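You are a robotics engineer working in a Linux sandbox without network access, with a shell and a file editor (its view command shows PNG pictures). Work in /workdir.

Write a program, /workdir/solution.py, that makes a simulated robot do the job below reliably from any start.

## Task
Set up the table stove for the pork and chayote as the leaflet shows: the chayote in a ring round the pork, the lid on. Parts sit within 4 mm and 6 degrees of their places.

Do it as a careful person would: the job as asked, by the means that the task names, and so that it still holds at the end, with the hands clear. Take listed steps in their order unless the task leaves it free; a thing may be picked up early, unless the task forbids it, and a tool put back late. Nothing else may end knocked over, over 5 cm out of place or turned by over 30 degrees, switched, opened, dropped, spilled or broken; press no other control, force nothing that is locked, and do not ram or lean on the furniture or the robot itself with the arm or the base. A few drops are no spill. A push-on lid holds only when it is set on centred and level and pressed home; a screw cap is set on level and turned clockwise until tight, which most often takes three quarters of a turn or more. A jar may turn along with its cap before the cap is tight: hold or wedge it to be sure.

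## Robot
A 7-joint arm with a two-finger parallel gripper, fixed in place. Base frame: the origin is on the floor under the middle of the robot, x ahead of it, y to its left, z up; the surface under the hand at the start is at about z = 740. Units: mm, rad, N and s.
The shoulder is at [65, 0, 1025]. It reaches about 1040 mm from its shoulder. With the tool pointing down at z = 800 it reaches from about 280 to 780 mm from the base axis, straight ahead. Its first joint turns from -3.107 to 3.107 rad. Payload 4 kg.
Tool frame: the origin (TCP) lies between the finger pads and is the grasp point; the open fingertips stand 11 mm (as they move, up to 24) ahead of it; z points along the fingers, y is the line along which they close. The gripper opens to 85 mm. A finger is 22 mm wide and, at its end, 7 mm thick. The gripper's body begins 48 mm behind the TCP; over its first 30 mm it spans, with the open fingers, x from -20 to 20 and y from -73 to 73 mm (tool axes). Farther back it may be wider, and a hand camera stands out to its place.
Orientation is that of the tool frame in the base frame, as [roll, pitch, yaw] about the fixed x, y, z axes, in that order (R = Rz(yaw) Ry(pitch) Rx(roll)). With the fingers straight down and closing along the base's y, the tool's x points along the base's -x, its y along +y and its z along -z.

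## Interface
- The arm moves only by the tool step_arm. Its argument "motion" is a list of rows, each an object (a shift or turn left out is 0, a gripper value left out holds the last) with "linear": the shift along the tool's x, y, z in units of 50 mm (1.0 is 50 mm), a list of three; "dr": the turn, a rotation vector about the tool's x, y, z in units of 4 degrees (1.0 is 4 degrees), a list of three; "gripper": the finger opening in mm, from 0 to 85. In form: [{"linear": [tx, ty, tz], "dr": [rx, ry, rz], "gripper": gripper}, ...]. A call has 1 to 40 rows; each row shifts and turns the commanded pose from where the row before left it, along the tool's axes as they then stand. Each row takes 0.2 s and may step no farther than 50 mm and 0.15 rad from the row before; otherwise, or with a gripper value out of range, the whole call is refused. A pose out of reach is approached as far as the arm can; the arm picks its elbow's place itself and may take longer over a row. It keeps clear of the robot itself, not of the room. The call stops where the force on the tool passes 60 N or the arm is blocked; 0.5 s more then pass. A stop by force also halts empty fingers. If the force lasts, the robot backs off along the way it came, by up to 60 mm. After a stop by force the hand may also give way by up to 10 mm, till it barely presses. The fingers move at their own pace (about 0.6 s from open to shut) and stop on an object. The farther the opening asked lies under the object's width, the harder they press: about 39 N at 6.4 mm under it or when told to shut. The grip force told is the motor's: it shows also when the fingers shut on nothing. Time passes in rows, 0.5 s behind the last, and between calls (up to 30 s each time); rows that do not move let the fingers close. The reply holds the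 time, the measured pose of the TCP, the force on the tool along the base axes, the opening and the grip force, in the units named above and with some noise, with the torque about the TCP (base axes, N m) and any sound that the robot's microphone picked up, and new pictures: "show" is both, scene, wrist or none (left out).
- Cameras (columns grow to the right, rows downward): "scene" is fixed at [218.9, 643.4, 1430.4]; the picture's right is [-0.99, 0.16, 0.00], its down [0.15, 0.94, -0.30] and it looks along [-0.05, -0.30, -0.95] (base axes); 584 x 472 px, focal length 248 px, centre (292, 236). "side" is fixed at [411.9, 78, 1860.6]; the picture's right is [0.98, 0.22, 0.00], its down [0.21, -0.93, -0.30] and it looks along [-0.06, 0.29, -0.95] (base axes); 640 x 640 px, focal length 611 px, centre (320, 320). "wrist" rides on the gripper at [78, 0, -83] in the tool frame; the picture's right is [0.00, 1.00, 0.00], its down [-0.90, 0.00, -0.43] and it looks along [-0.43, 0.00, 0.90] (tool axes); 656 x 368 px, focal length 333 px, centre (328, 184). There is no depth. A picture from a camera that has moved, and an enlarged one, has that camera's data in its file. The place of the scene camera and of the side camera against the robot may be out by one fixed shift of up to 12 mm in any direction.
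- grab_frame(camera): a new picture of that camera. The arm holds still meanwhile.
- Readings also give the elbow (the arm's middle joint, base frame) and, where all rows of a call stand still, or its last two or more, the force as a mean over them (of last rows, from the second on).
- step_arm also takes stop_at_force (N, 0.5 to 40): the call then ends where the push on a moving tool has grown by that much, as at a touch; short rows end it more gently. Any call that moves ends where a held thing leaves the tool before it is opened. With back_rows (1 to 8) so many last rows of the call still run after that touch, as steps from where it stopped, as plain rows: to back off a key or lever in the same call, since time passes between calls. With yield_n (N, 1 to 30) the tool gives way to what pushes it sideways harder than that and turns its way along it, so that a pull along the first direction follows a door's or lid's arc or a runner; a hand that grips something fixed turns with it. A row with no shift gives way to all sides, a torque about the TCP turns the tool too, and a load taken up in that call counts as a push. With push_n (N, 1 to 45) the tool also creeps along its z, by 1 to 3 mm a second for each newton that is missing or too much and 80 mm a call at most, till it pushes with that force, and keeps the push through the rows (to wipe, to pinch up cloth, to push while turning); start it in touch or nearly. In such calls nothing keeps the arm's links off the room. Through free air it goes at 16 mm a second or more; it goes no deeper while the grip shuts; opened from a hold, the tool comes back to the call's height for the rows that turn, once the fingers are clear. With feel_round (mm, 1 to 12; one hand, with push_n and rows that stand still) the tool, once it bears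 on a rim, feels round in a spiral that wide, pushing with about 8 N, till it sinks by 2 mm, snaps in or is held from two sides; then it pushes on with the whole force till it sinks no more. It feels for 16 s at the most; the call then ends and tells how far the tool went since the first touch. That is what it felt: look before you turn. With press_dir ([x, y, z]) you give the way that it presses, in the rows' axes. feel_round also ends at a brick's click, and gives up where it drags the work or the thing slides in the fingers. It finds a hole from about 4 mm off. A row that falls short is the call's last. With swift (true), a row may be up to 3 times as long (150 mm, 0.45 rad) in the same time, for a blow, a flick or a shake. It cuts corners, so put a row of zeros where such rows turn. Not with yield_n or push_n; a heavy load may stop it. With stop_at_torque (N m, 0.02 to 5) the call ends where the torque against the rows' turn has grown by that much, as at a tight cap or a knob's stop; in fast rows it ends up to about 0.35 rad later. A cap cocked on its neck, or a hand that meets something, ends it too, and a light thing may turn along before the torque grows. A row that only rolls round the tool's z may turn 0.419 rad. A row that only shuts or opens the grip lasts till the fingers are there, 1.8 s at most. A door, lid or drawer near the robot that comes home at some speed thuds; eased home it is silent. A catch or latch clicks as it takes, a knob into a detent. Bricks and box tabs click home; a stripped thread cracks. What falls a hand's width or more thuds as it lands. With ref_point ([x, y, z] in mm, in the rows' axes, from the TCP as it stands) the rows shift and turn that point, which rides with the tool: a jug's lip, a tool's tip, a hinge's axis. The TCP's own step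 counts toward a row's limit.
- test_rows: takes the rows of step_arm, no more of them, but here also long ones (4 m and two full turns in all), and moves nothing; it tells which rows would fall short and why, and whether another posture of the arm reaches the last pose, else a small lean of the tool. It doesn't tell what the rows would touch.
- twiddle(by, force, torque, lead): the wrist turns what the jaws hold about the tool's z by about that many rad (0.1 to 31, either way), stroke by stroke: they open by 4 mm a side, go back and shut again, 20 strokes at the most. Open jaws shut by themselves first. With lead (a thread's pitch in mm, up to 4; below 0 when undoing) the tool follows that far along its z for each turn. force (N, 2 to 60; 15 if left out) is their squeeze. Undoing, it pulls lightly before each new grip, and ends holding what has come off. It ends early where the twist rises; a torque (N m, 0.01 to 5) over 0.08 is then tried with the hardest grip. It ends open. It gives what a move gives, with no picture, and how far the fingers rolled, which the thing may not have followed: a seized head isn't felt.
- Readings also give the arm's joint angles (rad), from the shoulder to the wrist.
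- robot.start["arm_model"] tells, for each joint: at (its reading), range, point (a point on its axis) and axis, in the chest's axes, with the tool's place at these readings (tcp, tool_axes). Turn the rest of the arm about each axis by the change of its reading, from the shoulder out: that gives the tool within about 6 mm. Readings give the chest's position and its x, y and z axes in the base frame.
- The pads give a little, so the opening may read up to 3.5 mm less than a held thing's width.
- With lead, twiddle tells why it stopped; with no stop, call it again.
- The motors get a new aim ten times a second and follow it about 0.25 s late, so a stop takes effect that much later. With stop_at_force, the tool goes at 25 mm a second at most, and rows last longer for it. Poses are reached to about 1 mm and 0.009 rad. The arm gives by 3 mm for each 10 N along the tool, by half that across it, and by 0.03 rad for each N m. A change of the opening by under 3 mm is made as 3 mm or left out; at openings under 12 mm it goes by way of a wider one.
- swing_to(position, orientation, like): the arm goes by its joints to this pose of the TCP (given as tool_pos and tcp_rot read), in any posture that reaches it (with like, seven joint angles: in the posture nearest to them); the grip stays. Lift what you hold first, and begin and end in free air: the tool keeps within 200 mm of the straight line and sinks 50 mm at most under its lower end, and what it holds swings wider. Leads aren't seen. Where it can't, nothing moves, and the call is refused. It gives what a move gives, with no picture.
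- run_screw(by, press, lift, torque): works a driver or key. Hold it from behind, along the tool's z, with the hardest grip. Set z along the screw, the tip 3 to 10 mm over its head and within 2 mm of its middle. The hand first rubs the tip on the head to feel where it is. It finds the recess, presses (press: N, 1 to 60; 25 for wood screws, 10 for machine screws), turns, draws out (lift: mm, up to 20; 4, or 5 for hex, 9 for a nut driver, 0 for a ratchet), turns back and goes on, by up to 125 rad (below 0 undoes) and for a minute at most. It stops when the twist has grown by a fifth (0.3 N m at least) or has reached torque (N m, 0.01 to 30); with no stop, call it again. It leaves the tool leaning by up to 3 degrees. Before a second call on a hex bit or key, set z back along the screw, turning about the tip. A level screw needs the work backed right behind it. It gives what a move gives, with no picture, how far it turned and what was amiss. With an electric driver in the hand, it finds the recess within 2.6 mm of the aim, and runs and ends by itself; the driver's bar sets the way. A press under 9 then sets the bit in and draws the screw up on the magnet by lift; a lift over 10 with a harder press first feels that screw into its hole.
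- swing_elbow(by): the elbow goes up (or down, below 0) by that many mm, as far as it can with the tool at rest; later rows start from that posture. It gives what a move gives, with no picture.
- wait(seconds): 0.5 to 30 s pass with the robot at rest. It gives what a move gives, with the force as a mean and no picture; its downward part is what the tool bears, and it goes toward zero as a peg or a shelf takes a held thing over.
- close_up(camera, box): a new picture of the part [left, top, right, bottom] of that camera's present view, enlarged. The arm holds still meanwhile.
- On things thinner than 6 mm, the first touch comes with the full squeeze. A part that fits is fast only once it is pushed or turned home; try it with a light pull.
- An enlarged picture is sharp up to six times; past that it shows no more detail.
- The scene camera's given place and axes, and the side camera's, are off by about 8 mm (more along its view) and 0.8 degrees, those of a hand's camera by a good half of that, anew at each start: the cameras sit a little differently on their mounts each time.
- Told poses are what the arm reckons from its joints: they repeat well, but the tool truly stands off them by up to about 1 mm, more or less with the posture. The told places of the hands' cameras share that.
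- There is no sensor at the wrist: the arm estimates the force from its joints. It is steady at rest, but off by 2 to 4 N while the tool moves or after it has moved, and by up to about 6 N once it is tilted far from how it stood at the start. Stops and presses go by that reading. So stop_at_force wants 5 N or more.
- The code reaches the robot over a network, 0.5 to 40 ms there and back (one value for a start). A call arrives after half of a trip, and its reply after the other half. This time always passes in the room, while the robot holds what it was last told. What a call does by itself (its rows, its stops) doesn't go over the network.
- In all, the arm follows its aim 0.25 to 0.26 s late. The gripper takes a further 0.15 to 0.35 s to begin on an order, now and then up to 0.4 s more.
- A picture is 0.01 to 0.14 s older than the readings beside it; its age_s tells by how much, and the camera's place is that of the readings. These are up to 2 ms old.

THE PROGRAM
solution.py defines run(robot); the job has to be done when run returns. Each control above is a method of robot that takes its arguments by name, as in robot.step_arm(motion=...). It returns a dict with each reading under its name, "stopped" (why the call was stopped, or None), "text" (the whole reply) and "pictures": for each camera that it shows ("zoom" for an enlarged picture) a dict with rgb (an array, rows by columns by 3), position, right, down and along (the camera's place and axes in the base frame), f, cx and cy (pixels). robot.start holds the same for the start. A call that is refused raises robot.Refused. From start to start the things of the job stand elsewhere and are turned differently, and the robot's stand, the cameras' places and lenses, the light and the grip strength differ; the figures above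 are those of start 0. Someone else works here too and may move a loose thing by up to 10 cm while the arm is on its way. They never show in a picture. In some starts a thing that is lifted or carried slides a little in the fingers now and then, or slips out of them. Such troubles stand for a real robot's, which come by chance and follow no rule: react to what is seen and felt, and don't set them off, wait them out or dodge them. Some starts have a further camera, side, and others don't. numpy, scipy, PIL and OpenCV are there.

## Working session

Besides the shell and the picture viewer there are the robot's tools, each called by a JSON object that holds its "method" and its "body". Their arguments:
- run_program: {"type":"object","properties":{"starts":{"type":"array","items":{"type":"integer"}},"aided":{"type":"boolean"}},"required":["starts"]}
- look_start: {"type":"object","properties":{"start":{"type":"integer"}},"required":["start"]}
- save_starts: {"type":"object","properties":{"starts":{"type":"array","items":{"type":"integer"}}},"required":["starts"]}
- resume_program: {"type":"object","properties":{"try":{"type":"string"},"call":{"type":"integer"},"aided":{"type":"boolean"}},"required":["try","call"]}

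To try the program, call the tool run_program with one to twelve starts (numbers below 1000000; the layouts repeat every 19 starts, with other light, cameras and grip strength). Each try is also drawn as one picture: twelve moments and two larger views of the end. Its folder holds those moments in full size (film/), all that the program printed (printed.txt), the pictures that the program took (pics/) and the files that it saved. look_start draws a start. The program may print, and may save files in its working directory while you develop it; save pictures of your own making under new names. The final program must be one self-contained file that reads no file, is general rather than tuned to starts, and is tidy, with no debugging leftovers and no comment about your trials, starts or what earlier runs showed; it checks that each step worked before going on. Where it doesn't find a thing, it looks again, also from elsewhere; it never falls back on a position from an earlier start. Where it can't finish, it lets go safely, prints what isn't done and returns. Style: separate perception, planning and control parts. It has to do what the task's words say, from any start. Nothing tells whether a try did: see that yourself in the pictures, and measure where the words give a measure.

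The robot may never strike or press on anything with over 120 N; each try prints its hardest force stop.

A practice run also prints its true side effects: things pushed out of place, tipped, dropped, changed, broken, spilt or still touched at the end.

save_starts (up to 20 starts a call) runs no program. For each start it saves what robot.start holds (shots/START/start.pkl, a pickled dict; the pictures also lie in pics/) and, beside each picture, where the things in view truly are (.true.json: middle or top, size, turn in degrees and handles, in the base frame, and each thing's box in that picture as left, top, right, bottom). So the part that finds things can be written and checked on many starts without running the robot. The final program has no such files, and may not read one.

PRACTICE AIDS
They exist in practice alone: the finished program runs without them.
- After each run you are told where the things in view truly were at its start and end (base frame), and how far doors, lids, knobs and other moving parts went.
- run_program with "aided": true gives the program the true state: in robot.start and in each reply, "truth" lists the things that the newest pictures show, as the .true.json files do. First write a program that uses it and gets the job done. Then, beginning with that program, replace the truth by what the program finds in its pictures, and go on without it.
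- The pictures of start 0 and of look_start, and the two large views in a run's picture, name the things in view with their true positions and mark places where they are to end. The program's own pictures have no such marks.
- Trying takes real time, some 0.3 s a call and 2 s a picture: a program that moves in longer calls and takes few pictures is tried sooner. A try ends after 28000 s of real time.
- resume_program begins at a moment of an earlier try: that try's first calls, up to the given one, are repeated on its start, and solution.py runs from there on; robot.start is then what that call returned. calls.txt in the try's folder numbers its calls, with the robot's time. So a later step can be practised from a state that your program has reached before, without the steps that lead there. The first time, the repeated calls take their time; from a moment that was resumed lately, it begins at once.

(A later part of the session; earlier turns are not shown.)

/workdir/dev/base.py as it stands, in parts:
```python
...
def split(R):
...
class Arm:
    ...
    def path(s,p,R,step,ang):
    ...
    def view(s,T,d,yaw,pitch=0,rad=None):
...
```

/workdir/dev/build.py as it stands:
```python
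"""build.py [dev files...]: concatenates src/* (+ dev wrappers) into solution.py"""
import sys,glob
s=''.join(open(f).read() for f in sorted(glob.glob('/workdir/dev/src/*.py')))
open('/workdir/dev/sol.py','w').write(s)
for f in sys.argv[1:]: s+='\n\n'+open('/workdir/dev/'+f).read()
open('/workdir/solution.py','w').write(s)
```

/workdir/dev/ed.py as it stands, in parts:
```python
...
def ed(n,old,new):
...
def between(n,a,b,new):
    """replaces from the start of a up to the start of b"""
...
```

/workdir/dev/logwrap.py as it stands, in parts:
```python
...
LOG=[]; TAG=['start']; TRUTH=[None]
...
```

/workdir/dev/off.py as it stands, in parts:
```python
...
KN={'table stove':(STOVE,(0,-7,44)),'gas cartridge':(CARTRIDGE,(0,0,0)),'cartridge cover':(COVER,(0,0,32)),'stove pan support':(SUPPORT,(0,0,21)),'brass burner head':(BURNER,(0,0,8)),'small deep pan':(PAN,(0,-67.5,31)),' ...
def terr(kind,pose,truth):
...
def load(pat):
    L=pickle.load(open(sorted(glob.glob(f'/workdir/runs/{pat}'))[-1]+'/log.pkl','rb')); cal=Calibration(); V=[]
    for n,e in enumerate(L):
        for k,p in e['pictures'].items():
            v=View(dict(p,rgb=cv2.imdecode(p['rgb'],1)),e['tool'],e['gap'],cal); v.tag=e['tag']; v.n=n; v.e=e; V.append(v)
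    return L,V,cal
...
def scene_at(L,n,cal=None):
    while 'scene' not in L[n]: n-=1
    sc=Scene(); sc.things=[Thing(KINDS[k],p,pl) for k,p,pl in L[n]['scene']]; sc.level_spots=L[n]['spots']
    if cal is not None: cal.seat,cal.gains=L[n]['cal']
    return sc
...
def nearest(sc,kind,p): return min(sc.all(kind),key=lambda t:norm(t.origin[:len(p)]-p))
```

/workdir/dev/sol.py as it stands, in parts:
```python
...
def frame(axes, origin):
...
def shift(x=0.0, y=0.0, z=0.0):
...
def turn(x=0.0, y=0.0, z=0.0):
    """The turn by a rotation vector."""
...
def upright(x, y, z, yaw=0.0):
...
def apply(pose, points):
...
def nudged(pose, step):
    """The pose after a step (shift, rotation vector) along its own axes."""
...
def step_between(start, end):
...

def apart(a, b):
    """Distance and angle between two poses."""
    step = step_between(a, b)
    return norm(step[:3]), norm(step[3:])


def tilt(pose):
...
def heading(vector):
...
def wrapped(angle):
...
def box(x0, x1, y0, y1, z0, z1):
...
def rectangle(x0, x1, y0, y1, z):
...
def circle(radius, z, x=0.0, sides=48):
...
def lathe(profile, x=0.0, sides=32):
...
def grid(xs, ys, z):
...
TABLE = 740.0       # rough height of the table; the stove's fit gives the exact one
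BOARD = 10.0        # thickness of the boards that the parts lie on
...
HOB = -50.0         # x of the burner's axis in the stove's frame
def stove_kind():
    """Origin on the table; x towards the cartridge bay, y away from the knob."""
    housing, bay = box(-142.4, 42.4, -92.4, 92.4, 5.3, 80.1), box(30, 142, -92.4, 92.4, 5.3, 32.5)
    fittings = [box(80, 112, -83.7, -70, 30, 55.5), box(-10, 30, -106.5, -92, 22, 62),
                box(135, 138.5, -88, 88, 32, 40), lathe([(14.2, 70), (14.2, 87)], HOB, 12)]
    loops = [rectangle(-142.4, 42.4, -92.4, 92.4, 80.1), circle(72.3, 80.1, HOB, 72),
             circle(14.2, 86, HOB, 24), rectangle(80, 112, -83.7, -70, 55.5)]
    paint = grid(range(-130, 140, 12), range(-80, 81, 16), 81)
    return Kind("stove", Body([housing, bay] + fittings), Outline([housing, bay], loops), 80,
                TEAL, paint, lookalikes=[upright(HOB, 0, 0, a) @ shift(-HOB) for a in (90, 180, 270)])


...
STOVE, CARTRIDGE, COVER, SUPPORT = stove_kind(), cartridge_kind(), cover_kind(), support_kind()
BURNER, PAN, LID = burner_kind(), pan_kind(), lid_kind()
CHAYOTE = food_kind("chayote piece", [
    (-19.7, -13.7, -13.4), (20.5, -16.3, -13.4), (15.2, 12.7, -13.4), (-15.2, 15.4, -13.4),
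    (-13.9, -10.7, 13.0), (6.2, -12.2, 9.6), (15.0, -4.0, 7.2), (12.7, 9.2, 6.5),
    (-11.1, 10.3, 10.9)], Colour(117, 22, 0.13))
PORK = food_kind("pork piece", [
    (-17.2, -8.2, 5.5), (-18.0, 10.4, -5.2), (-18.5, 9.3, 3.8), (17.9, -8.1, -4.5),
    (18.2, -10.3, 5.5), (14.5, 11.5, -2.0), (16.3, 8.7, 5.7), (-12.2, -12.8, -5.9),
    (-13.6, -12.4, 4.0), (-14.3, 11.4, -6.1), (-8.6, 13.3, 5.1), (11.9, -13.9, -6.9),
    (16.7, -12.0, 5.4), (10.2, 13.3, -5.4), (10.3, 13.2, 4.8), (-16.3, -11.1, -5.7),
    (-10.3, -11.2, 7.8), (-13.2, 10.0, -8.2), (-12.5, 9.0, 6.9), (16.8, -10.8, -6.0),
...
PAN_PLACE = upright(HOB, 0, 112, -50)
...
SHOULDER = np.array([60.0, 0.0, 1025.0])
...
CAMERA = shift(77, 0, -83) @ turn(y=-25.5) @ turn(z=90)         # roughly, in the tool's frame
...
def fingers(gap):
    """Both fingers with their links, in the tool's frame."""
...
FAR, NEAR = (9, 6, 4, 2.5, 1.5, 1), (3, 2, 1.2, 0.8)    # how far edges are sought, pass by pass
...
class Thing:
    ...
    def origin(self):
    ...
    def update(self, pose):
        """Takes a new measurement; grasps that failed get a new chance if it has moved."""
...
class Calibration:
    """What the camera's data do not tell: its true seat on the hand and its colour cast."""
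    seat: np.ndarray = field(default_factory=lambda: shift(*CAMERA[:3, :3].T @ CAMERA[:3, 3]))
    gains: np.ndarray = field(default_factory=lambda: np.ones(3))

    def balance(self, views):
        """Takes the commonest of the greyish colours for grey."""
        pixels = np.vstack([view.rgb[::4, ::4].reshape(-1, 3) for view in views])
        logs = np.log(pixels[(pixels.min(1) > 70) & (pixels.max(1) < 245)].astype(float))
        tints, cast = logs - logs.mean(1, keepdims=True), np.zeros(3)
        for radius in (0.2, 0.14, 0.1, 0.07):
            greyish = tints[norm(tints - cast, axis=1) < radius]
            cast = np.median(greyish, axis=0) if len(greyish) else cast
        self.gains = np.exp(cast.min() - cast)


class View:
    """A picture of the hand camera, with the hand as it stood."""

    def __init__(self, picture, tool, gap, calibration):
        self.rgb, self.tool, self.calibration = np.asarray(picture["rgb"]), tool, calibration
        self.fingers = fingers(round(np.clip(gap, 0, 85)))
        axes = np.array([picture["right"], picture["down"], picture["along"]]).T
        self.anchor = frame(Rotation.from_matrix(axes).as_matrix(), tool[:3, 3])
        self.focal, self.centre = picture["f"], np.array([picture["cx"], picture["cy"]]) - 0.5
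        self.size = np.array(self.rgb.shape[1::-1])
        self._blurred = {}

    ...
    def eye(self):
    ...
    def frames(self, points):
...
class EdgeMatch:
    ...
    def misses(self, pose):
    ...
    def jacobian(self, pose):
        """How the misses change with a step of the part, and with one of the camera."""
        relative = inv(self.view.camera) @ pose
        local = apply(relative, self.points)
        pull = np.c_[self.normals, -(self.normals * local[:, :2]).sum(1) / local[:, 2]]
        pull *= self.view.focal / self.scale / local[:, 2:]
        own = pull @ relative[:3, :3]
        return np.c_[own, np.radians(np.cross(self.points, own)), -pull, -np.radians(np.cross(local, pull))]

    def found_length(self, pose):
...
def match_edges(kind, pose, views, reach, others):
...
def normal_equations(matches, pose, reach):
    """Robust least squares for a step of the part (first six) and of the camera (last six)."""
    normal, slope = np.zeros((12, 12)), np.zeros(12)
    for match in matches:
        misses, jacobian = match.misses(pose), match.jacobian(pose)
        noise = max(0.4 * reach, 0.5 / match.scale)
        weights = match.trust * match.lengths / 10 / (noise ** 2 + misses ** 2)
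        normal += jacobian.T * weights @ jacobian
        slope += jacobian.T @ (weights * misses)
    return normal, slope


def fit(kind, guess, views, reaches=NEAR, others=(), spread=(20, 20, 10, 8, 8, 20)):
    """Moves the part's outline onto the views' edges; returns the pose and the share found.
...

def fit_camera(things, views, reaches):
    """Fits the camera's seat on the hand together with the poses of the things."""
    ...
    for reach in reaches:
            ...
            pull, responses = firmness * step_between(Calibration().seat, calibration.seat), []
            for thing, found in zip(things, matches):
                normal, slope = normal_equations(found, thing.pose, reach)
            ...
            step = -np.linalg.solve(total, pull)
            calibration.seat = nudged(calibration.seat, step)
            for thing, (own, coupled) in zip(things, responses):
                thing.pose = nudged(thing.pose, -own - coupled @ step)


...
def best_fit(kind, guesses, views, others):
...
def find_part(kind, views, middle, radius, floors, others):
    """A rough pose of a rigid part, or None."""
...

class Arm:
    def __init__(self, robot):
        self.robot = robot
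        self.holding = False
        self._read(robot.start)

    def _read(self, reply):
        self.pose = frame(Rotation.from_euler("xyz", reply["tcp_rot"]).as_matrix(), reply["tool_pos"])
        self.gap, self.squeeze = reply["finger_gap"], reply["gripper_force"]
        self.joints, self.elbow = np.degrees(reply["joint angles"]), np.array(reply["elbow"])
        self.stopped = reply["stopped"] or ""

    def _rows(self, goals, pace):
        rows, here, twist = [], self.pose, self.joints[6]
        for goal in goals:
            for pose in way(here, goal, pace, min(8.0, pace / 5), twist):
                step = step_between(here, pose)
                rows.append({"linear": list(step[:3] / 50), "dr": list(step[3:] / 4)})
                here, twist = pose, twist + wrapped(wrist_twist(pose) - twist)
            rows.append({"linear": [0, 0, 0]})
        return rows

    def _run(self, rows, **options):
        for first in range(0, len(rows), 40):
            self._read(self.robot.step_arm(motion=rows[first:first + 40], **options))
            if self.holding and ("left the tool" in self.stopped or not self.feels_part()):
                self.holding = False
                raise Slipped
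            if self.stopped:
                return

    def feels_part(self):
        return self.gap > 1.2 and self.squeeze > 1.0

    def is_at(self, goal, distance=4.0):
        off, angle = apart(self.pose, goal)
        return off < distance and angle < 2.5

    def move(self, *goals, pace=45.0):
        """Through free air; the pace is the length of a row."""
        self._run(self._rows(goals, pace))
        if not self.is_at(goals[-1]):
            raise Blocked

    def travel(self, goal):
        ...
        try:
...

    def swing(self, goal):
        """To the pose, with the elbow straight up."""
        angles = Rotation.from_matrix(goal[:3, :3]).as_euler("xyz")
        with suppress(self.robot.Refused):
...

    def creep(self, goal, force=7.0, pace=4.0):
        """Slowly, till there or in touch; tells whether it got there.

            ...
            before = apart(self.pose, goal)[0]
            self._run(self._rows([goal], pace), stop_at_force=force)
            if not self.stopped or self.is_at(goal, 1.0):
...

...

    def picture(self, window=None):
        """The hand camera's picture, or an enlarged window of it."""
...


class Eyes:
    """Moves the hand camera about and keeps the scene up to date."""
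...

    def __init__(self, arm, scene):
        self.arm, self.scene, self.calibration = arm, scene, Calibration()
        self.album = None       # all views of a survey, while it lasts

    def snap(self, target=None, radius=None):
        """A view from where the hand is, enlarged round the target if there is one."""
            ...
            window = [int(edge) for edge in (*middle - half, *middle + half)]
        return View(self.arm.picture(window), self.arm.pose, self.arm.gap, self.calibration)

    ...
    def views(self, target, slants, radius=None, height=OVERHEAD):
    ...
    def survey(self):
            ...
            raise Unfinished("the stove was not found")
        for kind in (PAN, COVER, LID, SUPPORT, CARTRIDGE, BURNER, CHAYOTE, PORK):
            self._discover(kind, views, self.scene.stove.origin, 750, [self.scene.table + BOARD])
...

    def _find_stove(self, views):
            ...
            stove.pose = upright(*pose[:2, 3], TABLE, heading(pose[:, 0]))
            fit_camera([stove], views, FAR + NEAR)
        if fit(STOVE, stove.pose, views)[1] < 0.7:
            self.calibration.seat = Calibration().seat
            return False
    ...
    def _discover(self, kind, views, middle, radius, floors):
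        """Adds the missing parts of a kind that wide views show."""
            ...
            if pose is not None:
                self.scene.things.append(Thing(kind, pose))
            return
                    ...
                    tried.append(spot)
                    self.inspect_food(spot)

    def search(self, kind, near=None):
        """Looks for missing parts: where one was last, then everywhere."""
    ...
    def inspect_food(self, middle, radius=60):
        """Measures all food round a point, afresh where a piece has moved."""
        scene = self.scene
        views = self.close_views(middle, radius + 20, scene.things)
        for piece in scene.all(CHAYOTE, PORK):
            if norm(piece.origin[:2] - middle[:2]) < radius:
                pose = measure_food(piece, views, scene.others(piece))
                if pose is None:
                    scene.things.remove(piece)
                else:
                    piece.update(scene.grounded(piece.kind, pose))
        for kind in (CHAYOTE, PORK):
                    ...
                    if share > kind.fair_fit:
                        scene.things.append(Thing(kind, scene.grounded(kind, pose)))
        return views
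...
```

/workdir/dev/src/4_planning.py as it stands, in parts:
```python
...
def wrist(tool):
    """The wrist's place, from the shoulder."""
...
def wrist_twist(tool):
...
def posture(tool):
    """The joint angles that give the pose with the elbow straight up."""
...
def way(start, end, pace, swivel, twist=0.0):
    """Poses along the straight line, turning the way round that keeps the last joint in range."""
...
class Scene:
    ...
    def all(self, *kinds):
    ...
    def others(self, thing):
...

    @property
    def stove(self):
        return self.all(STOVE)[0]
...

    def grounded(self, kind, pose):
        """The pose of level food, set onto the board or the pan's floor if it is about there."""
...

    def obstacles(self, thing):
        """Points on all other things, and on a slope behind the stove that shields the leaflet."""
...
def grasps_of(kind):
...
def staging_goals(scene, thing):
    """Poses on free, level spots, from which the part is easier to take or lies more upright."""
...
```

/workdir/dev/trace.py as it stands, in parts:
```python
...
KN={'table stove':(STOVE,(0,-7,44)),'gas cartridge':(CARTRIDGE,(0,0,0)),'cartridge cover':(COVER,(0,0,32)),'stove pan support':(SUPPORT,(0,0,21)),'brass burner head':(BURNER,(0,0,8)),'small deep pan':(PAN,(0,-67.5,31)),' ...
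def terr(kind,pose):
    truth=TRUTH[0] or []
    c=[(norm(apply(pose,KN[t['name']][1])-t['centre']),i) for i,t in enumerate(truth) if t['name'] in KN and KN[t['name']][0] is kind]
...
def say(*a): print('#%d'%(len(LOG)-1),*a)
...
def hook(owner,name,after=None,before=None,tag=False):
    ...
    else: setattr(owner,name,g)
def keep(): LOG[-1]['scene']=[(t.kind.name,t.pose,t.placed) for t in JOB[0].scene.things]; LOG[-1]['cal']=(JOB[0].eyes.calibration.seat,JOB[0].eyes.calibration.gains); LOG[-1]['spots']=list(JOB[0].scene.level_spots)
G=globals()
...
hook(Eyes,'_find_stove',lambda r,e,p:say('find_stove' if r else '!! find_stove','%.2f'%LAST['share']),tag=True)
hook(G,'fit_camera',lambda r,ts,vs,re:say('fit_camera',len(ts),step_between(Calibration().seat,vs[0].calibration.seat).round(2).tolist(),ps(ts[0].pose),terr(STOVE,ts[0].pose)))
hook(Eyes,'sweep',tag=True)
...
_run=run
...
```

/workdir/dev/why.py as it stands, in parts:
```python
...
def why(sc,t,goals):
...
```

View /tmp/a.png

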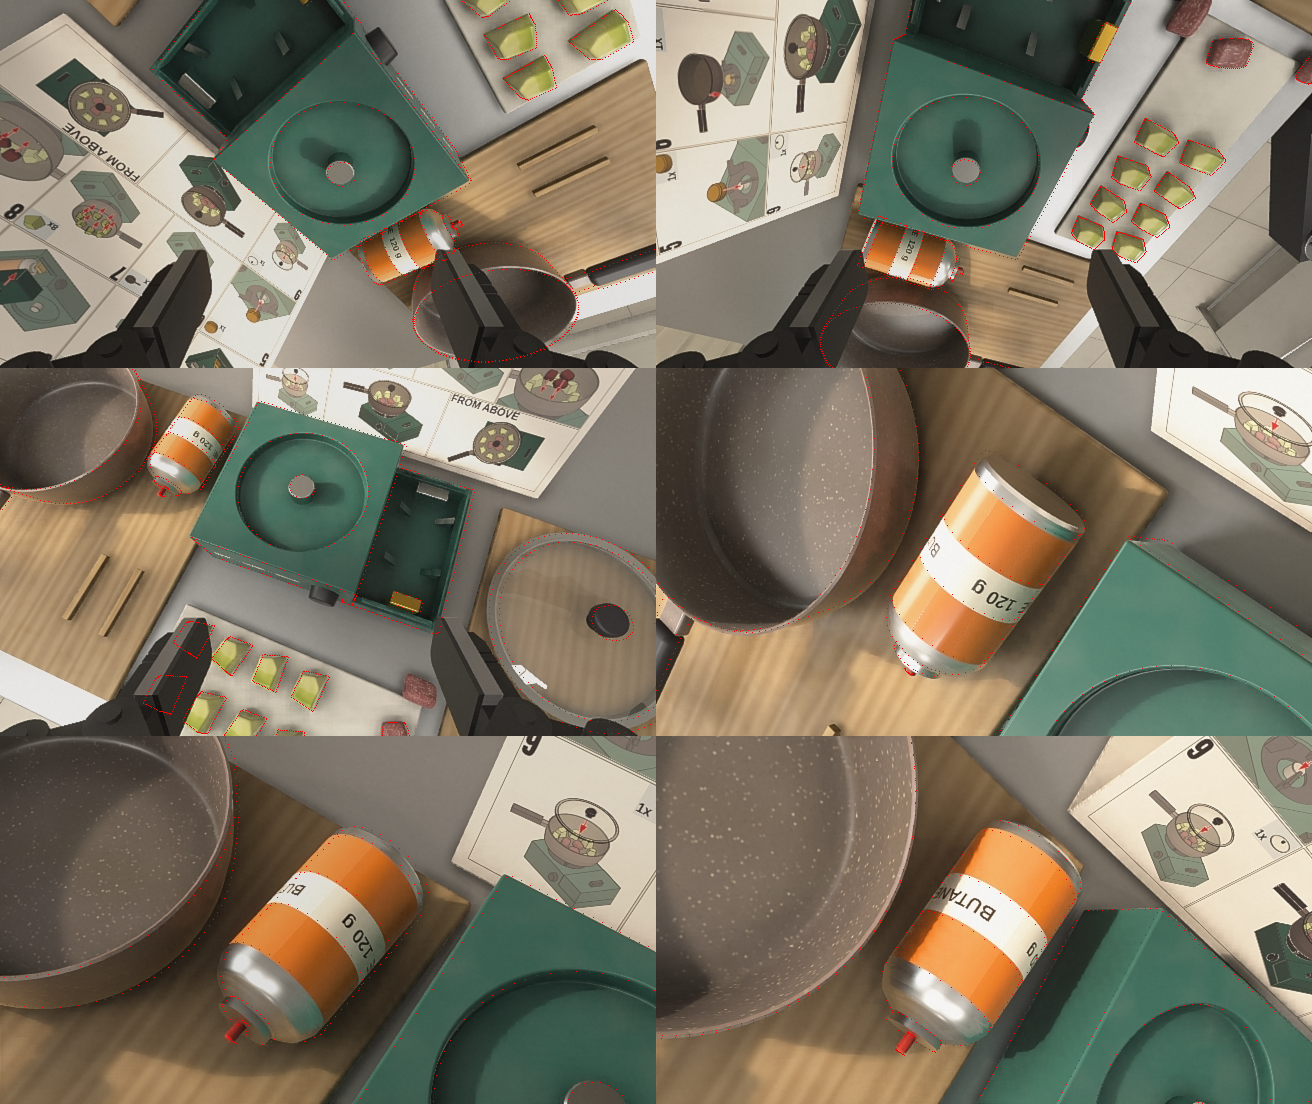

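```bash
cd /workdir/dev; cat > t4.py <<'E'
from off import *
import sys
L,V,cal=load(sys.argv[1]); n0=[i for i,e in enumerate(L) if e['tag']=='inspect'][0]-1; sc=scene_at(L,n0,cal)
vs=[v for v in V if 0<v.n<=n0]
print([(t.kind.name[:4],terr(t.kind,t.pose,L[0]['truth'])[:22]) for t in sc.things[:6]])
for v in vs[:19]+vs[-60:-1:6]:
    a0=v.anchor.copy(); c0=v.camera; things=[t for t in sc.things if v.frames(t.origin)]
    if not things: continue
    for reach in (4,2.5,1.5,1):
        M=[(t,match_edges(t.kind,t.pose,[v],reach,sc.others(t))) for t in things]
        for _ in range(4):
            N=np.eye(3)*1.; s=np.zeros(3)
            for t,m in M:
                n,b=normal_equations(m,t.pose,reach); N+=n[9:,9:]; s+=b[9:]
            v.anchor=nudged(v.camera,np.r_[0,0,0,-np.linalg.solve(N,s)])@inv(cal.seat)
    sh=sum(x.found_length(t.pose) for t,m in M for x in m)/(1+sum(x.lengths.sum() for t,m in M for x in m))
    p=list(v.e['pictures'].values())[0]; e=L[v.n-1]
    print(v.n,v.tag[:6],step_between(c0,v.camera)[3:].round(2).tolist(),'%.2f'%sh,len(things),'mount',step_between(v.tool@CAMERA,a0)[3:].round(2).tolist(),p.get('age_s'),np.degrees(e['joint angles']).round().astype(int).tolist())
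E
python t4.py 017_start5
```

```text
[('stov', 'd=[-0.3 -0.2  1.5] yaw'), ('pan', 'd=[1.3 1.3 0.9] yaw -0'), ('lid', 'no truth'), ('pan ', 'd=[ 0.1 -0.9  0.9] yaw'), ('gas ', 'd=[-0.1  0.4 -0.1] yaw'), ('chay', 'd=[ 0.  -0.3  0.7] yaw')]
8 sweep [0.04, 0.02, -0.09] 0.85 2 mount [0.1, -0.02, 0.01] 0.042 [-21, 8, -25, 88, 5, 58, -4]
10 sweep [-0.03, 0.08, 0.04] 0.83 5 mount [0.07, -0.07, -0.08] 0.04 [-5, 8, -35, 88, 8, 58, -6]
12 sweep [-0.06, 0.02, 0.04] 0.91 14 mount [0.01, -0.09, -0.08] 0.033 [10, 10, -48, 88, 12, 59, -9]
14 sweep [-0.09, 0.01, -0.04] 0.86 13 mount [0.07, -0.04, -0.04] 0.045 [30, 12, -56, 87, 16, 60, -12]
16 sweep [-0.07, -0.01, -0.0] 0.84 11 mount [0.09, 0.01, -0.04] 0.033 [50, 14, -64, 87, 20, 60, -16]
18 sweep [-0.11, -0.08, -0.12] 0.78 12 mount [0.02, 0.04, 0.06] 0.036 [-5, 12, -102, 92, 14, 79, -13]
21 sweep [0.01, -0.04, 0.0] 0.85 11 mount [0.06, -0.07, -0.02] 0.028 [47, -3, -3, 93, 0, 78, 0]
23 sweep [0.06, -0.04, -0.12] 0.85 13 mount [0.07, -0.03, -0.01] 0.036 [30, -4, 14, 94, 1, 77, -1]
25 sweep [0.12, -0.05, -0.17] 0.83 5 mount [-0.04, -0.04, -0.0] 0.023 [12, -5, 30, 94, 3, 78, -3]
27 sweep [1.59, -0.84, -2.23] 0.73 1 mount [-0.03, -0.04, -0.01] 0.044 [1, -7, 50, 95, 7, 78, -7]
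29 _find_ [-0.22, 0.18, 0.04] 0.73 6 mount [-0.08, -0.05, 0.0] 0.031 [47, 31, -29, 72, 15, 70, -159]
31 _find_ [-0.28, 0.04, -0.19] 0.77 12 mount [0.01, -0.03, -0.1] 0.04 [50, 51, -39, 37, 25, 97, -96]
34 _find_ [-0.03, 0.36, 0.23] 0.82 11 mount [0.1, -0.05, -0.04] 0.038 [41, 0, -25, 126, -3, 12, 4]
36 _find_ [0.02, -0.06, -0.07] 0.90 14 mount [0.0, -0.02, -0.08] 0.019 [61, 41, -14, 50, 10, 84, -5]
38 _find_ [0.06, 0.1, -0.09] 0.77 10 mount [0.05, 0.08, -0.04] 0.046 [65, 49, -28, 38, 25, 97, 76]
40 _find_ [0.09, 0.23, 0.13] 0.75 4 mount [-0.04, 0.04, -0.04] 0.038 [45, 35, -45, 72, 29, 74, 129]
115 sweep [0.36, -0.19, -0.44] 0.66 1 mount [0.03, 0.0, -0.04] 0.043 [14, -7, 50, 95, 7, 78, -7]
130 inspec [-0.03, 0.16, 0.19] 0.92 7 mount [0.06, -0.01, 0.01] 0.021 [45, -12, -35, 124, -16, 39, 19]
147 inspec [-0.02, 0.02, 0.0] 0.94 3 mount [0.11, -0.02, 0.01] 0.035 [53, -10, -2, 122, 0, 50, 1]
185 sweep [0.5, -0.07, -0.39] 0.91 1 mount [0.01, -0.04, -0.01] 0.037 [29, 8, 49, 89, -10, 59, 9]
197 sweep [-0.14, -0.1, -0.15] 0.85 12 mount [0.06, 0.04, 0.03] 0.034 [10, 14, -104, 92, 17, 80, -17]
210 inspec [0.02, -0.0, -0.04] 0.90 2 mount [0.03, -0.08, -0.06] 0.032 [32, -14, -15, 122, -5, 60, 8]
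```

```bash
cd /workdir/dev; cat > t5.py <<'E'
from off import *
import sys
for pat in sys.argv[1:]:
    L,V,cal=load(pat); D=[]
    for v in V[1:]:
        p=list(v.e['pictures'].values())[0]; D.append(np.array(p['position'])-v.eye)
    D=np.array(D); print(pat,np.median(D,0).round(2).tolist(),D.std(0).round(2).tolist(),abs(D-np.median(D,0)).max(0).round(2).tolist())
print({k:v for k,v in p.items() if k!='rgb'}, list(v.e))
E
python t5.py 017_start5 017_start7 016_start15 016_start14
```

```text
017_start5 [0.19, -1.24, -0.61] [0.17, 0.15, 0.16] [0.49, 0.45, 0.44]
017_start7 [1.31, 0.4, -0.69] [0.16, 0.17, 0.19] [0.49, 0.44, 0.53]
016_start15 [1.02, 0.02, -0.75] [0.54, 1.02, 0.33] [2.3, 2.45, 0.83]
016_start14 [1.08, 0.43, -0.51] [0.18, 0.16, 0.17] [0.5, 0.41, 0.62]
{'position': array([ 435.6,  224. , 1118.2]), 'right': array([ 0.7, -0.5, -0.5]), 'down': array([-0.5, -0.9,  0.1]), 'along': array([-0.5,  0.1, -0.9]), 'f': 945.9, 'cx': 332.3, 'cy': 330.3, 'age_s': 0.03} ['stopped', 'text', '2.84 times; it has an f, cx and cy of its own', 'truth', 'tag', 'call', 'kw', 'tool', 'gap', 'pictures', 'scene', 'cal', 'spots']
```

```bash
cd /workdir/dev; cat > jo.py <<'E'
from off import *
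import sys
def twists(am,q):
    T=np.eye(4); out=[]
    for p,a,at,x in zip(am['point'],am['axis'],am['at'],q):
        p=np.array(p)+(0,0,1025); a=np.array(a)
        out.append((apply(T,p),T[:3,:3]@a)); T=T@shift(*p)@turn(*a*np.degrees(x-at))@shift(*-p)
    return out
def run(pat,mode):
    L,V,cal=load(pat); n0=[i for i,e in enumerate(L) if e['tag']=='inspect'][0]-1; sc=scene_at(L,n0,cal); tr=L[0]['truth']
    vs=[v for v in V if 0<v.n<=n0]; vs=vs[:19]+[v for v in vs[19:] if v.tag=='inspect_food'][:18]
    for v in vs:
        k=v.n
        while 'joint angles' not in L[k]: k-=1
        v.tw=twists(L[0]['arm_model'],L[k]['joint angles']); v.a0=v.anchor.copy(); v.f0=v.focal
        B=inv(v.camera); v.G=np.array([np.r_[np.radians(np.cross(B[:3,:3]@a,-apply(B,p))),B[:3,:3]@a] for p,a in v.tw[1:6]]).T
    dq=np.zeros(5); df=0; prior=np.r_[np.repeat((6,.8),3)**-2.,np.full(5,.2**-2 if 'j' in mode else 1e9),1 if 'f' in mode else 1e9]
    for reach in (4,2.5,1.5,1,1,.8):
        M=[match_edges(t.kind,t.pose,vs,reach,sc.others(t)) for t in sc.things]
        for _ in range(3):
            N=np.diag(prior); s=prior*np.r_[step_between(Calibration().seat,cal.seat),dq,df]; R=[]
            for t,ms in zip(sc.things,M):
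                A=np.zeros((18,18)); b=np.zeros(18)
                for m in ms:
                    r=m.misses(t.pose); J=m.jacobian(t.pose); jf=((m.edges-m.view.centre)*m.normals).sum(1)/m.scale/100
                    J=np.c_[J,J[:,6:]@m.view.G,jf]; w=m.trust*m.lengths/10/(max(.4*reach,.5/m.scale)**2+r**2); A+=J.T*w@J; b+=J.T@(w*r)
                tip=1e8 if tilt(t.pose)<.1 else .02; C=inv(A[:6,:6]+np.diag([.01,.01,.05,tip,tip,.01])); R.append((C@b[:6],C@A[:6,6:]))
                N+=A[6:,6:]-A[6:,:6]@C@A[:6,6:]; s+=b[6:]-A[6:,:6]@C@b[:6]
            st=-np.linalg.solve(N,s); cal.seat=nudged(cal.seat,st[:6]); dq+=st[6:11]; df+=st[11]
            for t,(o,c) in zip(sc.things,R): t.pose=nudged(t.pose,-o-c@st)
            for v in vs:
                T=np.eye(4)
                for (p,a),d in zip(v.tw[1:6],dq): T=T@shift(*p)@turn(*a*d)@shift(*-p)
                v.anchor=T@v.a0; v.focal=v.f0*(1+df/100)
    sh=sum(m.found_length(t.pose) for t,ms in zip(sc.things,M) for m in ms)/sum(m.lengths.sum() for ms in M for m in ms)
    E=[];F=[]
    for t in sc.things:
        c=[apply(t.pose,KN[u['name']][1])-u['centre'] for u in tr if u['name'] in KN and KN[u['name']][0] is t.kind]
        if c and norm(min(c,key=norm))<8: (F if t.kind.soft else E).append(min(c,key=norm))
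    print(pat,mode,'%.3f'%sh,step_between(Calibration().seat,cal.seat).round(1).tolist(),dq.round(2).tolist(),'f%.2f'%df,'stove',E[0],'rigid',np.mean(E,0),'food',np.mean(F,0),np.std(F,0),'tool off',np.mean([v.anchor[:3,3]-v.a0[:3,3] for v in vs],0),flush=True)
for pat in sys.argv[2:]:
    for mode in sys.argv[1].split(','): run(pat,mode)
E
(python jo.py -,j,f,jf 017_start5 016_start14 > /tmp/j1 & python jo.py -,j,f,jf 016_start15 017_start10 > /tmp/j2; wait); cat /tmp/j1 /tmp/j2 | sed -E 's/ +/ /g'
```

```text
017_start5 - 0.670 [3.2, -2.2, -9.9, 0.3, 0.0, -0.2] [-0.0, -0.0, -0.0, -0.0, -0.0] f0.00 stove [ 0.3 -0.5 1.7] rigid [ 1. -0.2 1.4] food [-0.1 -0.4 0.2] [0.3 0.4 0.7] tool off [-0. 0. 0.]
017_start5 j 0.846 [1.5, -2.4, -9.1, 0.4, 0.3, -0.5] [-0.1, -0.25, 0.21, -0.33, -0.26] f0.00 stove [-4.9 2.6 1. ] rigid [-4.4 2. 0.5] food [-3.7 1.2 0.2] [0.6 0.4 0.3] tool off [-1.7 1.7 -0.2]
017_start5 f 0.673 [3.4, -2.4, -13.2, 0.3, -0.0, -0.2] [-0.0, -0.0, -0.0, -0.0, -0.0] f0.86 stove [ 0.2 -0.5 1.5] rigid [ 0.9 -0.2 1. ] food [-0.2 -0.4 -0. ] [0.4 0.3 0.6] tool off [-0. 0. 0.]
017_start5 jf 0.847 [1.5, -2.4, -9.9, 0.3, 0.3, -0.5] [-0.09, -0.25, 0.21, -0.33, -0.26] f0.22 stove [-4.9 2.5 0.9] rigid [-4.4 1.9 0.4] food [-3.7 1.2 0.1] [0.6 0.5 0.3] tool off [-1.7 1.7 -0.2]
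016_start14 - 0.766 [0.1, 1.9, 1.5, -0.3, -0.3, 0.6] [-0.0, 0.0, 0.0, -0.0, 0.0] f0.00 stove [1. 1.3 0.1] rigid [ 0.9 1.6 -0.8] food [ 0.3 1.6 -1.6] [0.4 0.3 0.4] tool off [-0. -0. -0.]
016_start14 j 0.816 [-0.4, 2.5, 1.0, -0.2, -0.2, 0.5] [-0.1, 0.07, 0.04, -0.07, 0.06] f0.00 stove [1. 0.4 1.4] rigid [0.5 0.9 0.7] food [0.1 1. 0.3] [0.3 0.3 0.3] tool off [-0.1 -0.5 0.4]
016_start14 f 0.741 [0.1, 2.0, -1.0, -0.3, -0.3, 0.6] [0.0, 0.0, 0.0, -0.0, 0.0] f0.63 stove [0.9 1.1 0.4] rigid [ 0.7 1.5 -0.9] food [ 0.1 1.5 -1.6] [0.4 0.3 0.5] tool off [-0. -0. -0.]
016_start14 jf 0.819 [-0.4, 2.8, -1.1, -0.1, -0.2, 0.5] [-0.07, 0.07, 0.03, -0.07, 0.07] f0.54 stove [0.8 0.2 1.4] rigid [0.3 0.7 0.5] food [0. 0.8 0.2] [0.3 0.3 0.4] tool off [-0.1 -0.4 0.3]
016_start15 - 0.833 [-4.6, 6.1, 1.3, -0.6, -0.0, 0.5] [-0.0, -0.0, -0.0, -0.0, -0.0] f0.00 stove [-0.5 -1.9 1.3] rigid [-0.8 -0.8 0.8] food [-0.1 -0.5 2.3] [0.4 0.4 0.4] tool off [0. 0. 0.]
016_start15 j 0.882 [-4.6, 5.6, 1.8, -0.6, -0.0, 0.5] [0.07, -0.08, -0.13, -0.0, -0.02] f0.00 stove [ 0.9 -0.8 0.8] rigid [ 0.4 -0.3 -0.5] food [ 0.4 0. -0.2] [0.2 0.2 0.4] tool off [0.5 0.5 0.3]
016_start15 f 0.836 [-4.7, 5.9, -0.5, -0.6, -0.0, 0.5] [-0.0, -0.0, -0.0, -0.0, -0.0] f0.48 stove [-0.5 -1.8 1.3] rigid [-0.8 -0.7 0.5] food [-0.2 -0.5 2.2] [0.4 0.4 0.4] tool off [0. 0. 0.]
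016_start15 jf 0.881 [-4.6, 5.5, 1.3, -0.6, -0.0, 0.5] [0.07, -0.08, -0.13, -0.0, -0.02] f0.14 stove [ 0.9 -0.8 0.8] rigid [ 0.4 -0.4 -0.6] food [ 0.4 0. -0.2] [0.2 0.2 0.4] tool off [0.5 0.5 0.3]
017_start10 - 0.808 [-2.3, 1.9, 3.1, -0.4, 0.3, 0.2] [0.0, 0.0, -0.0, 0.0, -0.0] f-0.00 stove [-0.4 0.5 -0.1] rigid [-0.5 0.6 -0.6] food [-0.8 0.3 -0.3] [0.3 0.3 0.3] tool off [0. 0. 0.]
017_start10 j 0.827 [-2.0, 2.3, 2.8, -0.4, 0.3, 0.2] [0.04, -0.01, -0.18, 0.03, 0.14] f-0.00 stove [0. 0.6 1. ] rigid [-0.2 0.6 0.4] food [-0.6 0.5 0.2] [0.4 0.2 0.3] tool off [0.3 0.2 0.7]
017_start10 f 0.809 [-2.3, 1.9, 3.5, -0.4, 0.3, 0.2] [0.0, 0.0, -0.0, 0.0, -0.0] f-0.09 stove [-0.4 0.5 -0.1] rigid [-0.5 0.6 -0.5] food [-0.8 0.3 -0.3] [0.3 0.3 0.3] tool off [0. 0. 0.]
017_start10 jf 0.828 [-2.0, 2.4, 3.5, -0.4, 0.3, 0.2] [0.04, -0.01, -0.18, 0.03, 0.14] f-0.19 stove [0. 0.6 1. ] rigid [-0.2 0.7 0.5] food [-0.6 0.5 0.2] [0.4 0.2 0.3] tool off [0.3 0.3 0.7]
```

```bash
cd /workdir/dev; cat > /tmp/e.py <<'E'
import sys; sys.path.insert(0,'/workdir/dev')
from ed import *
ed(1,'''def apart(a, b):''','''def levers(pose, hinges):
    """As columns, the pose's step for one degree about each hinge (a point and a direction)."""
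    points, directions = apply(inv(pose), hinges[:, 0]), hinges[:, 1] @ pose[:3, :3]
    return np.c_[np.radians(np.cross(points, directions)), directions].T


def apart(a, b):''')
between(2,'    housing, bay = ','    paint = grid(range(-130','''    housing, bay = box(-142.4, 42.4, -92.4, 92.4, 6.3, 81.1), box(30, 142, -92.4, 92.4, 6.3, 33.5)
    fittings = [box(80, 112, -83.7, -70, 30, 56.5), box(-10, 30, -106.5, -92, 22, 62),
                box(135, 138.5, -88, 88, 32, 40), lathe([(14.2, 70), (14.2, 87)], HOB, 12)]
    loops = [rectangle(-142.4, 42.4, -92.4, 92.4, 81.1), circle(72.3, 81.1, HOB, 72),
             circle(14.2, 87, HOB, 24), rectangle(80, 112, -83.7, -70, 56.5)]
''')
ed(3,'''    """What the camera's data do not tell: its true seat on the hand and its colour cast."""
    seat: np.ndarray = field(default_factory=lambda: shift(*CAMERA[:3, :3].T @ CAMERA[:3, 3]))
    gains: np.ndarray = field(default_factory=lambda: np.ones(3))
''','''    """What the readings do not tell: the camera's seat, the inner joints' zeros, the colour cast."""
    seat: np.ndarray = field(default_factory=lambda: shift(*CAMERA[:3, :3].T @ CAMERA[:3, 3]))
    zeros: np.ndarray = field(default_factory=lambda: np.zeros(5))
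    gains: np.ndarray = field(default_factory=lambda: np.ones(3))

    @property
    def deviation(self):
        return np.r_[step_between(Calibration().seat, self.seat), self.zeros]

    def adjust(self, step):
        deviation = self.deviation + step
        self.seat, self.zeros = nudged(Calibration().seat, deviation[:6]), deviation[6:]
''')
between(3,'    def __init__(self, picture, tool, gap, calibration):','    @property\n    def eye','''    def __init__(self, picture, told_tool, hinges, gap, calibration):
        self.rgb, self.calibration = np.asarray(picture["rgb"]), calibration
        self.fingers = fingers(round(np.clip(gap, 0, 85)))
        axes = np.array([picture["right"], picture["down"], picture["along"]]).T
        self.anchor = frame(Rotation.from_matrix(axes).as_matrix(), told_tool[:3, 3])
        self.camera_levers = levers(self.anchor @ calibration.seat, hinges)
        self.told_tool, self.tool_levers = told_tool, levers(told_tool, hinges)
        self.focal, self.centre = picture["f"], np.array([picture["cx"], picture["cy"]]) - 0.5
        self.size = np.array(self.rgb.shape[1::-1])
        self._blurred = {}

    @property
    def tool(self):
        return nudged(self.told_tool, self.tool_levers @ self.calibration.zeros)

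    @property
    def camera(self):
        told = self.anchor @ self.calibration.seat
        return nudged(told, self.camera_levers @ self.calibration.zeros)

''')
ed(3,'''        """How the misses change with a step of the part, and with one of the camera."""''','''        """How the misses change with a step of the part, and with one of the calibration."""''')
ed(3,'''        return np.c_[own, np.radians(np.cross(self.points, own)), -pull, -np.radians(np.cross(local, pull))]
''','''        camera = -np.c_[pull, np.radians(np.cross(local, pull))]
        return np.c_[own, np.radians(np.cross(self.points, own)), camera, camera @ self.view.camera_levers]
''')
ed(3,'''    """Robust least squares for a step of the part (first six) and of the camera (last six)."""
    normal, slope = np.zeros((12, 12)), np.zeros(12)''','''    """Robust least squares for a step of the part (first six) and of the calibration."""
    normal, slope = np.zeros((17, 17)), np.zeros(17)''')
between(3,'def fit_camera(','            for thing, found in zip','''def calibrate(things, views, reaches):
    """Fits the views' calibration together with the poses of the things."""
    calibration, firmness = views[0].calibration, np.repeat((6, 0.8, 0.12), (3, 3, 5)) ** -2
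    for reach in reaches:
        matches = [match_edges(t.kind, t.pose, views, reach, set(things) - {t}) for t in things]
        for _ in range(4):
            total, pull, responses = np.diag(firmness), firmness * calibration.deviation, []
''')
ed(3,'''            calibration.seat = nudged(calibration.seat, step)
''','''            calibration.adjust(step)
''')
between(4,'    def grounded(','    def obstacles','')
ed(5,'piece.update(scene.grounded(piece.kind, pose))','piece.update(pose)')
ed(5,'Thing(kind, scene.grounded(kind, pose))','Thing(kind, pose)')
between(5,'class Arm:','    def _run(self','''class Arm:
    """Moves the tool; its pose is the told one, corrected for the joints' zeros."""

    def __init__(self, robot):
        self.robot, self.calibration = robot, Calibration()
        self.holding = False
        self._read(robot.start)

    def _read(self, reply):
        self.told = frame(Rotation.from_euler("xyz", reply["tcp_rot"]).as_matrix(), reply["tool_pos"])
        self.gap, self.squeeze = reply["finger_gap"], reply["gripper_force"]
        self.joints, self.elbow = np.degrees(reply["joint angles"]), np.array(reply["elbow"])
        self.stopped = reply["stopped"] or ""

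    @property
    def hinges(self):
        """The axes of all joints but the first and the last."""
        model, hinges = self.robot.start["arm_model"], []
        link = shift(*self.robot.start["chest position"])
        for point, axis, angle in zip(np.array(model["point"]), np.array(model["axis"]),
                                      self.joints - np.degrees(model["at"])):
            hinges.append((apply(link, point), link[:3, :3] @ axis))
            link = link @ shift(*point) @ turn(*angle * axis) @ shift(*-point)
        return np.array(hinges[1:-1])

    @property
    def pose(self):
        return nudged(self.told, levers(self.told, self.hinges) @ self.calibration.zeros)

    def _aim(self, goal):
        """The told pose at which the tool is about at the goal."""
        error = self.told @ inv(self.pose)
        return frame((error @ goal)[:3, :3], (goal + self.told - self.pose)[:3, 3])

    def _rows(self, aims, pace):
        rows, here, twist = [], self.told, self.joints[6]
        for aim in aims:
            for pose in way(here, aim, pace, min(8.0, pace / 5), twist):
                step = step_between(here, pose)
                rows.append({"linear": list(step[:3] / 50), "dr": list(step[3:] / 4)})
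                here, twist = pose, twist + wrapped(wrist_twist(pose) - twist)
            rows.append({"linear": [0, 0, 0]})
        return rows

    def _check_arrival(self, aim):
        if np.greater(apart(self.told, aim), (4, 2.5)).any():
            raise Blocked

''')
ed(5,'''        self._run(self._rows(goals, pace))
        if not self.is_at(goals[-1]):
            raise Blocked
''','''        aims = [self._aim(goal) for goal in goals]
        self._run(self._rows(aims, pace))
        self._check_arrival(aims[-1])
''')
between(5,'''        angles = Rotation.from_matrix(goal''','    def creep','''        aim = self._aim(goal)
        angles = Rotation.from_matrix(aim[:3, :3]).as_euler("xyz")
        with suppress(self.robot.Refused):
            self._read(self.robot.swing_to(position=list(aim[:3, 3]), orientation=list(angles),
                                           like=list(np.radians(posture(aim)))))
        self._check_arrival(aim)

''')
ed(5,'self._run(self._rows([goal], pace), stop_at_force=force)','self._run(self._rows([self._aim(goal)], pace), stop_at_force=force)')
between(5,'    def picture(self','class Eyes','''    def view(self, window=None):
        """The hand camera's view, or an enlarged window of it."""
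        if window is None:
            picture = self.robot.grab_frame(camera="wrist")["pictures"]["wrist"]
        else:
            picture = self.robot.close_up(camera="wrist", box=window)["pictures"]["zoom"]
        return View(picture, self.told, self.hinges, self.gap, self.calibration)


''')
ed(5,'arm, scene, Calibration()','arm, scene, arm.calibration')
ed(5,'View(self.arm.picture(window), self.arm.pose, self.arm.gap, self.calibration)','self.arm.view(window)')
between(5,'        for kind in (PAN, COVER, LID, SUPPORT, CARTRIDGE, BURNER, CHAYOTE, PORK):','        self.album = None\n\n    def _find','''        scene = self.scene
        kinds = [PAN, COVER, LID, SUPPORT, CARTRIDGE, BURNER]
        for kinds in (kinds, kinds + [CHAYOTE, PORK]):
            for kind in filter(scene.lacks, kinds):
                self._discover(kind, views, scene.stove.origin, 750, [scene.table + BOARD])
            calibrate(scene.things, self.album, (4, 2.5, 1.5, 1, 0.8))
        for kind in filter(scene.lacks, kinds):
            self.search(kind)
''')
ed(5,'fit_camera([stove], views, FAR + NEAR)','calibrate([stove], self.album, FAR + NEAR)')
ed(5,'self.calibration.seat = Calibration().seat','self.calibration.adjust(-self.calibration.deviation)')
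# dev helpers
ed('trace.py',"JOB[0].eyes.calibration.gains)","JOB[0].eyes.calibration.gains,JOB[0].eyes.calibration.zeros)")
ed('trace.py',"hook(G,'fit_camera',lambda r,ts,vs,re:say('fit_camera',len(ts),step_between(Calibration().seat,vs[0].calibration.seat).round(2).tolist()","hook(G,'calibrate',lambda r,ts,vs,re:say('calibrate',len(ts),gauge(ts),vs[0].calibration.deviation.round(2).tolist()")
ed('trace.py',"def terr(kind,pose):\n","""GAUGE=[np.eye(4)]
def gauge(ts):
    a=[]
    for t in ts:
        for u in LOG[0].get('truth') or []:
            if u['name'] in KN and KN[u['name']][0] is t.kind:
                p=apply(t.pose,KN[u['name']][1])
                if norm(p-u['centre'])<10: a.append(heading(u['centre']-SHOULDER)-heading(p-SHOULDER))
    a=np.median(a) if a else 0; GAUGE[0]=shift(*SHOULDER)@turn(z=a)@shift(*-SHOULDER); return round(a,2)
def terr(kind,pose):
    pose=GAUGE[0]@pose
""")
ed('off.py',"""    for n,e in enumerate(L):
        for k""","""    arm=Arm(type('R',(),dict(start=L[0])))
    for n,e in enumerate(L):
        if 'joint angles' in e: arm._read(e)
        for k""")
ed('off.py',"e['tool'],e['gap'],cal)","e['tool'],arm.hinges,e['gap'],cal)")
ed('off.py',"if cal is not None: cal.seat,cal.gains=L[n]['cal']","if cal is not None: cal.seat,cal.gains,cal.zeros=(*L[n]['cal'],np.zeros(5))[:3]")
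E
python /tmp/e.py; python build.py logwrap.py trace.py
cat > sv.py <<'E'
"""replays the survey's rigid part offline"""
from off import *
import sys
for pat in sys.argv[1:]:
    L,V,cal=load(pat); tv=[v for v in V if v.tag=='_find_stove']; sw=[v for v in V if v.tag=='sweep' and v.n<tv[0].n]; cal.balance(sw); t0=time.process_time()
    st=Thing(STOVE,find_part(STOVE,sw,SHOULDER,900,[TABLE],[]),True)
    for _ in range(2):
        p,_=best_fit(STOVE,st.alternatives,tv,[]); st.pose=upright(*p[:2,3],TABLE,heading(p[:,0])); calibrate([st],sw+tv,FAR+NEAR)
    print(pat,'%.2f'%fit(STOVE,st.pose,tv)[1],cal.deviation.round(2).tolist()); T=[st]
    for k in (PAN,COVER,LID,SUPPORT,CARTRIDGE,BURNER):
        p=find_part(k,sw,st.origin,750,[st.origin[2]+BOARD],T)
        if p is not None: T.append(Thing(k,p))
    s0=['%s %.2f'%(t.kind.name[-5:],fit(t.kind,t.pose,sw,NEAR,set(T)-{t})[1]) for t in T]
    calibrate(T,sw+tv,(4,2.5,1.5,1,.8)); print('   ',cal.deviation.round(2).tolist(),'table %.1f'%st.origin[2],*s0,'%.0fs'%(time.process_time()-t0))
E
(python sv.py 017_start5 016_start14 > /tmp/j1 & python sv.py 016_start15 017_start10 > /tmp/j2; wait); cat /tmp/j1 /tmp/j2
cat > t3.py <<'E'
from why import *
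L,V,cal=load('017_start34'); sc=scene_at(L,467,cal); t=nearest(sc,CHAYOTE,(246,-93)); print(t.pose[:3,:3].round(2).tolist()); why(sc,t,staging_goals(sc,t))
print(sorted({(round(180-tilt(t.pose@g.pose)),round(norm(wrist(t.pose@g.pose))),round(posture(t.pose@g.pose)[5])) for g in grasps_of(CHAYOTE)})[:9])
L,V,cal=load('017_start35'); sc=scene_at(L,213,cal); t=sc.all(PAN)[0]; goal=sc.stove.pose@PAN_PLACE; ok=why(sc,t,[(0,goal)])
for g in ok[::3]: print(round(wrapped(heading(g.pose[:3,3])+90)),[(round(wrist_twist(p)),round(norm(wrist(p))),round(180-tilt(p))) for p in (t.pose@g.pose,goal@g.pose)])
E
python t3.py
```

```text
017_start5 0.90 [1.66, -2.92, -9.71, 0.25, 0.32, -0.53, -0.1, -0.33, 0.11, -0.34, -0.22]
    [1.46, -2.38, -9.5, 0.32, 0.34, -0.51, -0.09, -0.22, 0.15, -0.34, -0.24] table 740.6 stove 0.89 pan 0.80 cover 0.80 lid 0.86 pport 0.74 ridge 0.89  head 0.59 31s
016_start14 0.90 [-0.51, 1.8, 0.99, -0.29, -0.18, 0.55, -0.15, 0.05, 0.02, -0.07, 0.05]
    [-0.41, 2.09, 1.1, -0.24, -0.2, 0.54, -0.13, 0.08, 0.01, -0.07, 0.06] table 740.8 stove 0.84 pan 0.73 cover 0.81 lid 0.89 pport 0.69 ridge 0.86  head 0.52 30s
[[-0.06, -0.1, -0.99], [-1.0, 0.07, 0.06], [0.07, 0.99, -0.11]]
chayote piece [246.9 -92.8 754.9] y-93.7 t96.1 20 {'lean': 560, 'take': 8, 'strain': 36, 'p_lean': 240}
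[(8, 177, 14), (8, 178, 12), (10, 257, 17), (10, 258, 18), (22, 99, 88), (22, 100, 86), (24, 334, 38), (24, 336, 39), (36, 56, 93)]
pan [570.8 653.2 750.6] y78.8 t0.0 115 {'strain': 281, 'p_strain': 13}
-166 [(-146, 629, 26), (28, 806, 26)]
-170 [(-152, 722, 11), (31, 723, 11)]
-170 [(28, 722, 11), (-149, 723, 11)]
-166 [(34, 629, 26), (-152, 806, 26)]
-149 [(-126, 647, 20), (43, 798, 20)]
-146 [(-118, 604, 34), (41, 847, 34)]
-152 [(49, 690, 11), (-134, 754, 11)]
-148 [(58, 625, 26), (-138, 822, 26)]
-130 [(-99, 648, 26), (55, 823, 26)]
-132 [(-106, 664, 15), (59, 791, 15)]
-135 [(68, 687, 9), (-118, 759, 9)]
-132 [(74, 664, 15), (-121, 791, 15)]
-130 [(81, 648, 26), (-125, 823, 26)]
-124 [(-108, 705, 34), (88, 738, 34)]
-120 [(-97, 681, 15), (81, 761, 15)]
-114 [(-83, 681, 15), (73, 792, 15)]
-110 [(-73, 703, 34), (66, 819, 34)]
-116 [(93, 678, 11), (-105, 784, 11)]
-121 [(80, 686, 20), (-97, 754, 20)]
-112 [(104, 692, 26), (-111, 809, 26)]
-99 [(-68, 686, 9), (91, 781, 9)]
-102 [(-75, 664, 15), (95, 783, 15)]
-104 [(-82, 649, 26), (100, 785, 26)]
-98 [(115, 700, 11), (-91, 781, 11)]
-103 [(102, 656, 20), (-83, 784, 20)]
-106 [(94, 644, 34), (-78, 787, 34)]
-82 [(-49, 689, 11), (107, 783, 11)]
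-86 [(-59, 626, 26), (113, 812, 26)]
-85 [(125, 647, 20), (-69, 802, 20)]
-88 [(117, 605, 34), (-65, 823, 34)]
-66 [(-30, 691, 15), (123, 789, 15)]
-68 [(145, 629, 26), (-53, 824, 26)]
-64 [(152, 721, 11), (-58, 773, 11)]
-49 [(-10, 696, 20), (139, 796, 20)]
-52 [(167, 617, 34), (-39, 847, 34)]
-34 [(-170, 665, 34), (-26, 834, 34)]
160 [(-11, 666, 34), (-179, 769, 34)]
178 [(-168, 617, 34), (14, 811, 34)]
176 [(11, 659, 26), (-165, 776, 26)]Traceback (most recent call last):
  File "/workdir/dev/sv.py", line 8, in <module>
    p,_=best_fit(STOVE,st.alternatives,tv,[]); st.pose=upright(*p[:2,3],TABLE,heading(p[:,0])); calibrate([st],sw+tv,FAR+NEAR)
                       ^^^^^^^^^^^^^^^
  File "/workdir/dev/sol.py", line 401, in alternatives
    return [self.pose] + [self.pose @ change for change in self.kind.lookalikes]
                          ~~~~~~~~~~^~~~~~~~
ValueError: matmul: Input operand 0 does not have enough dimensions (has 0, gufunc core with signature (n?,k),(k,m?)->(n?,m?) requires 1)
```

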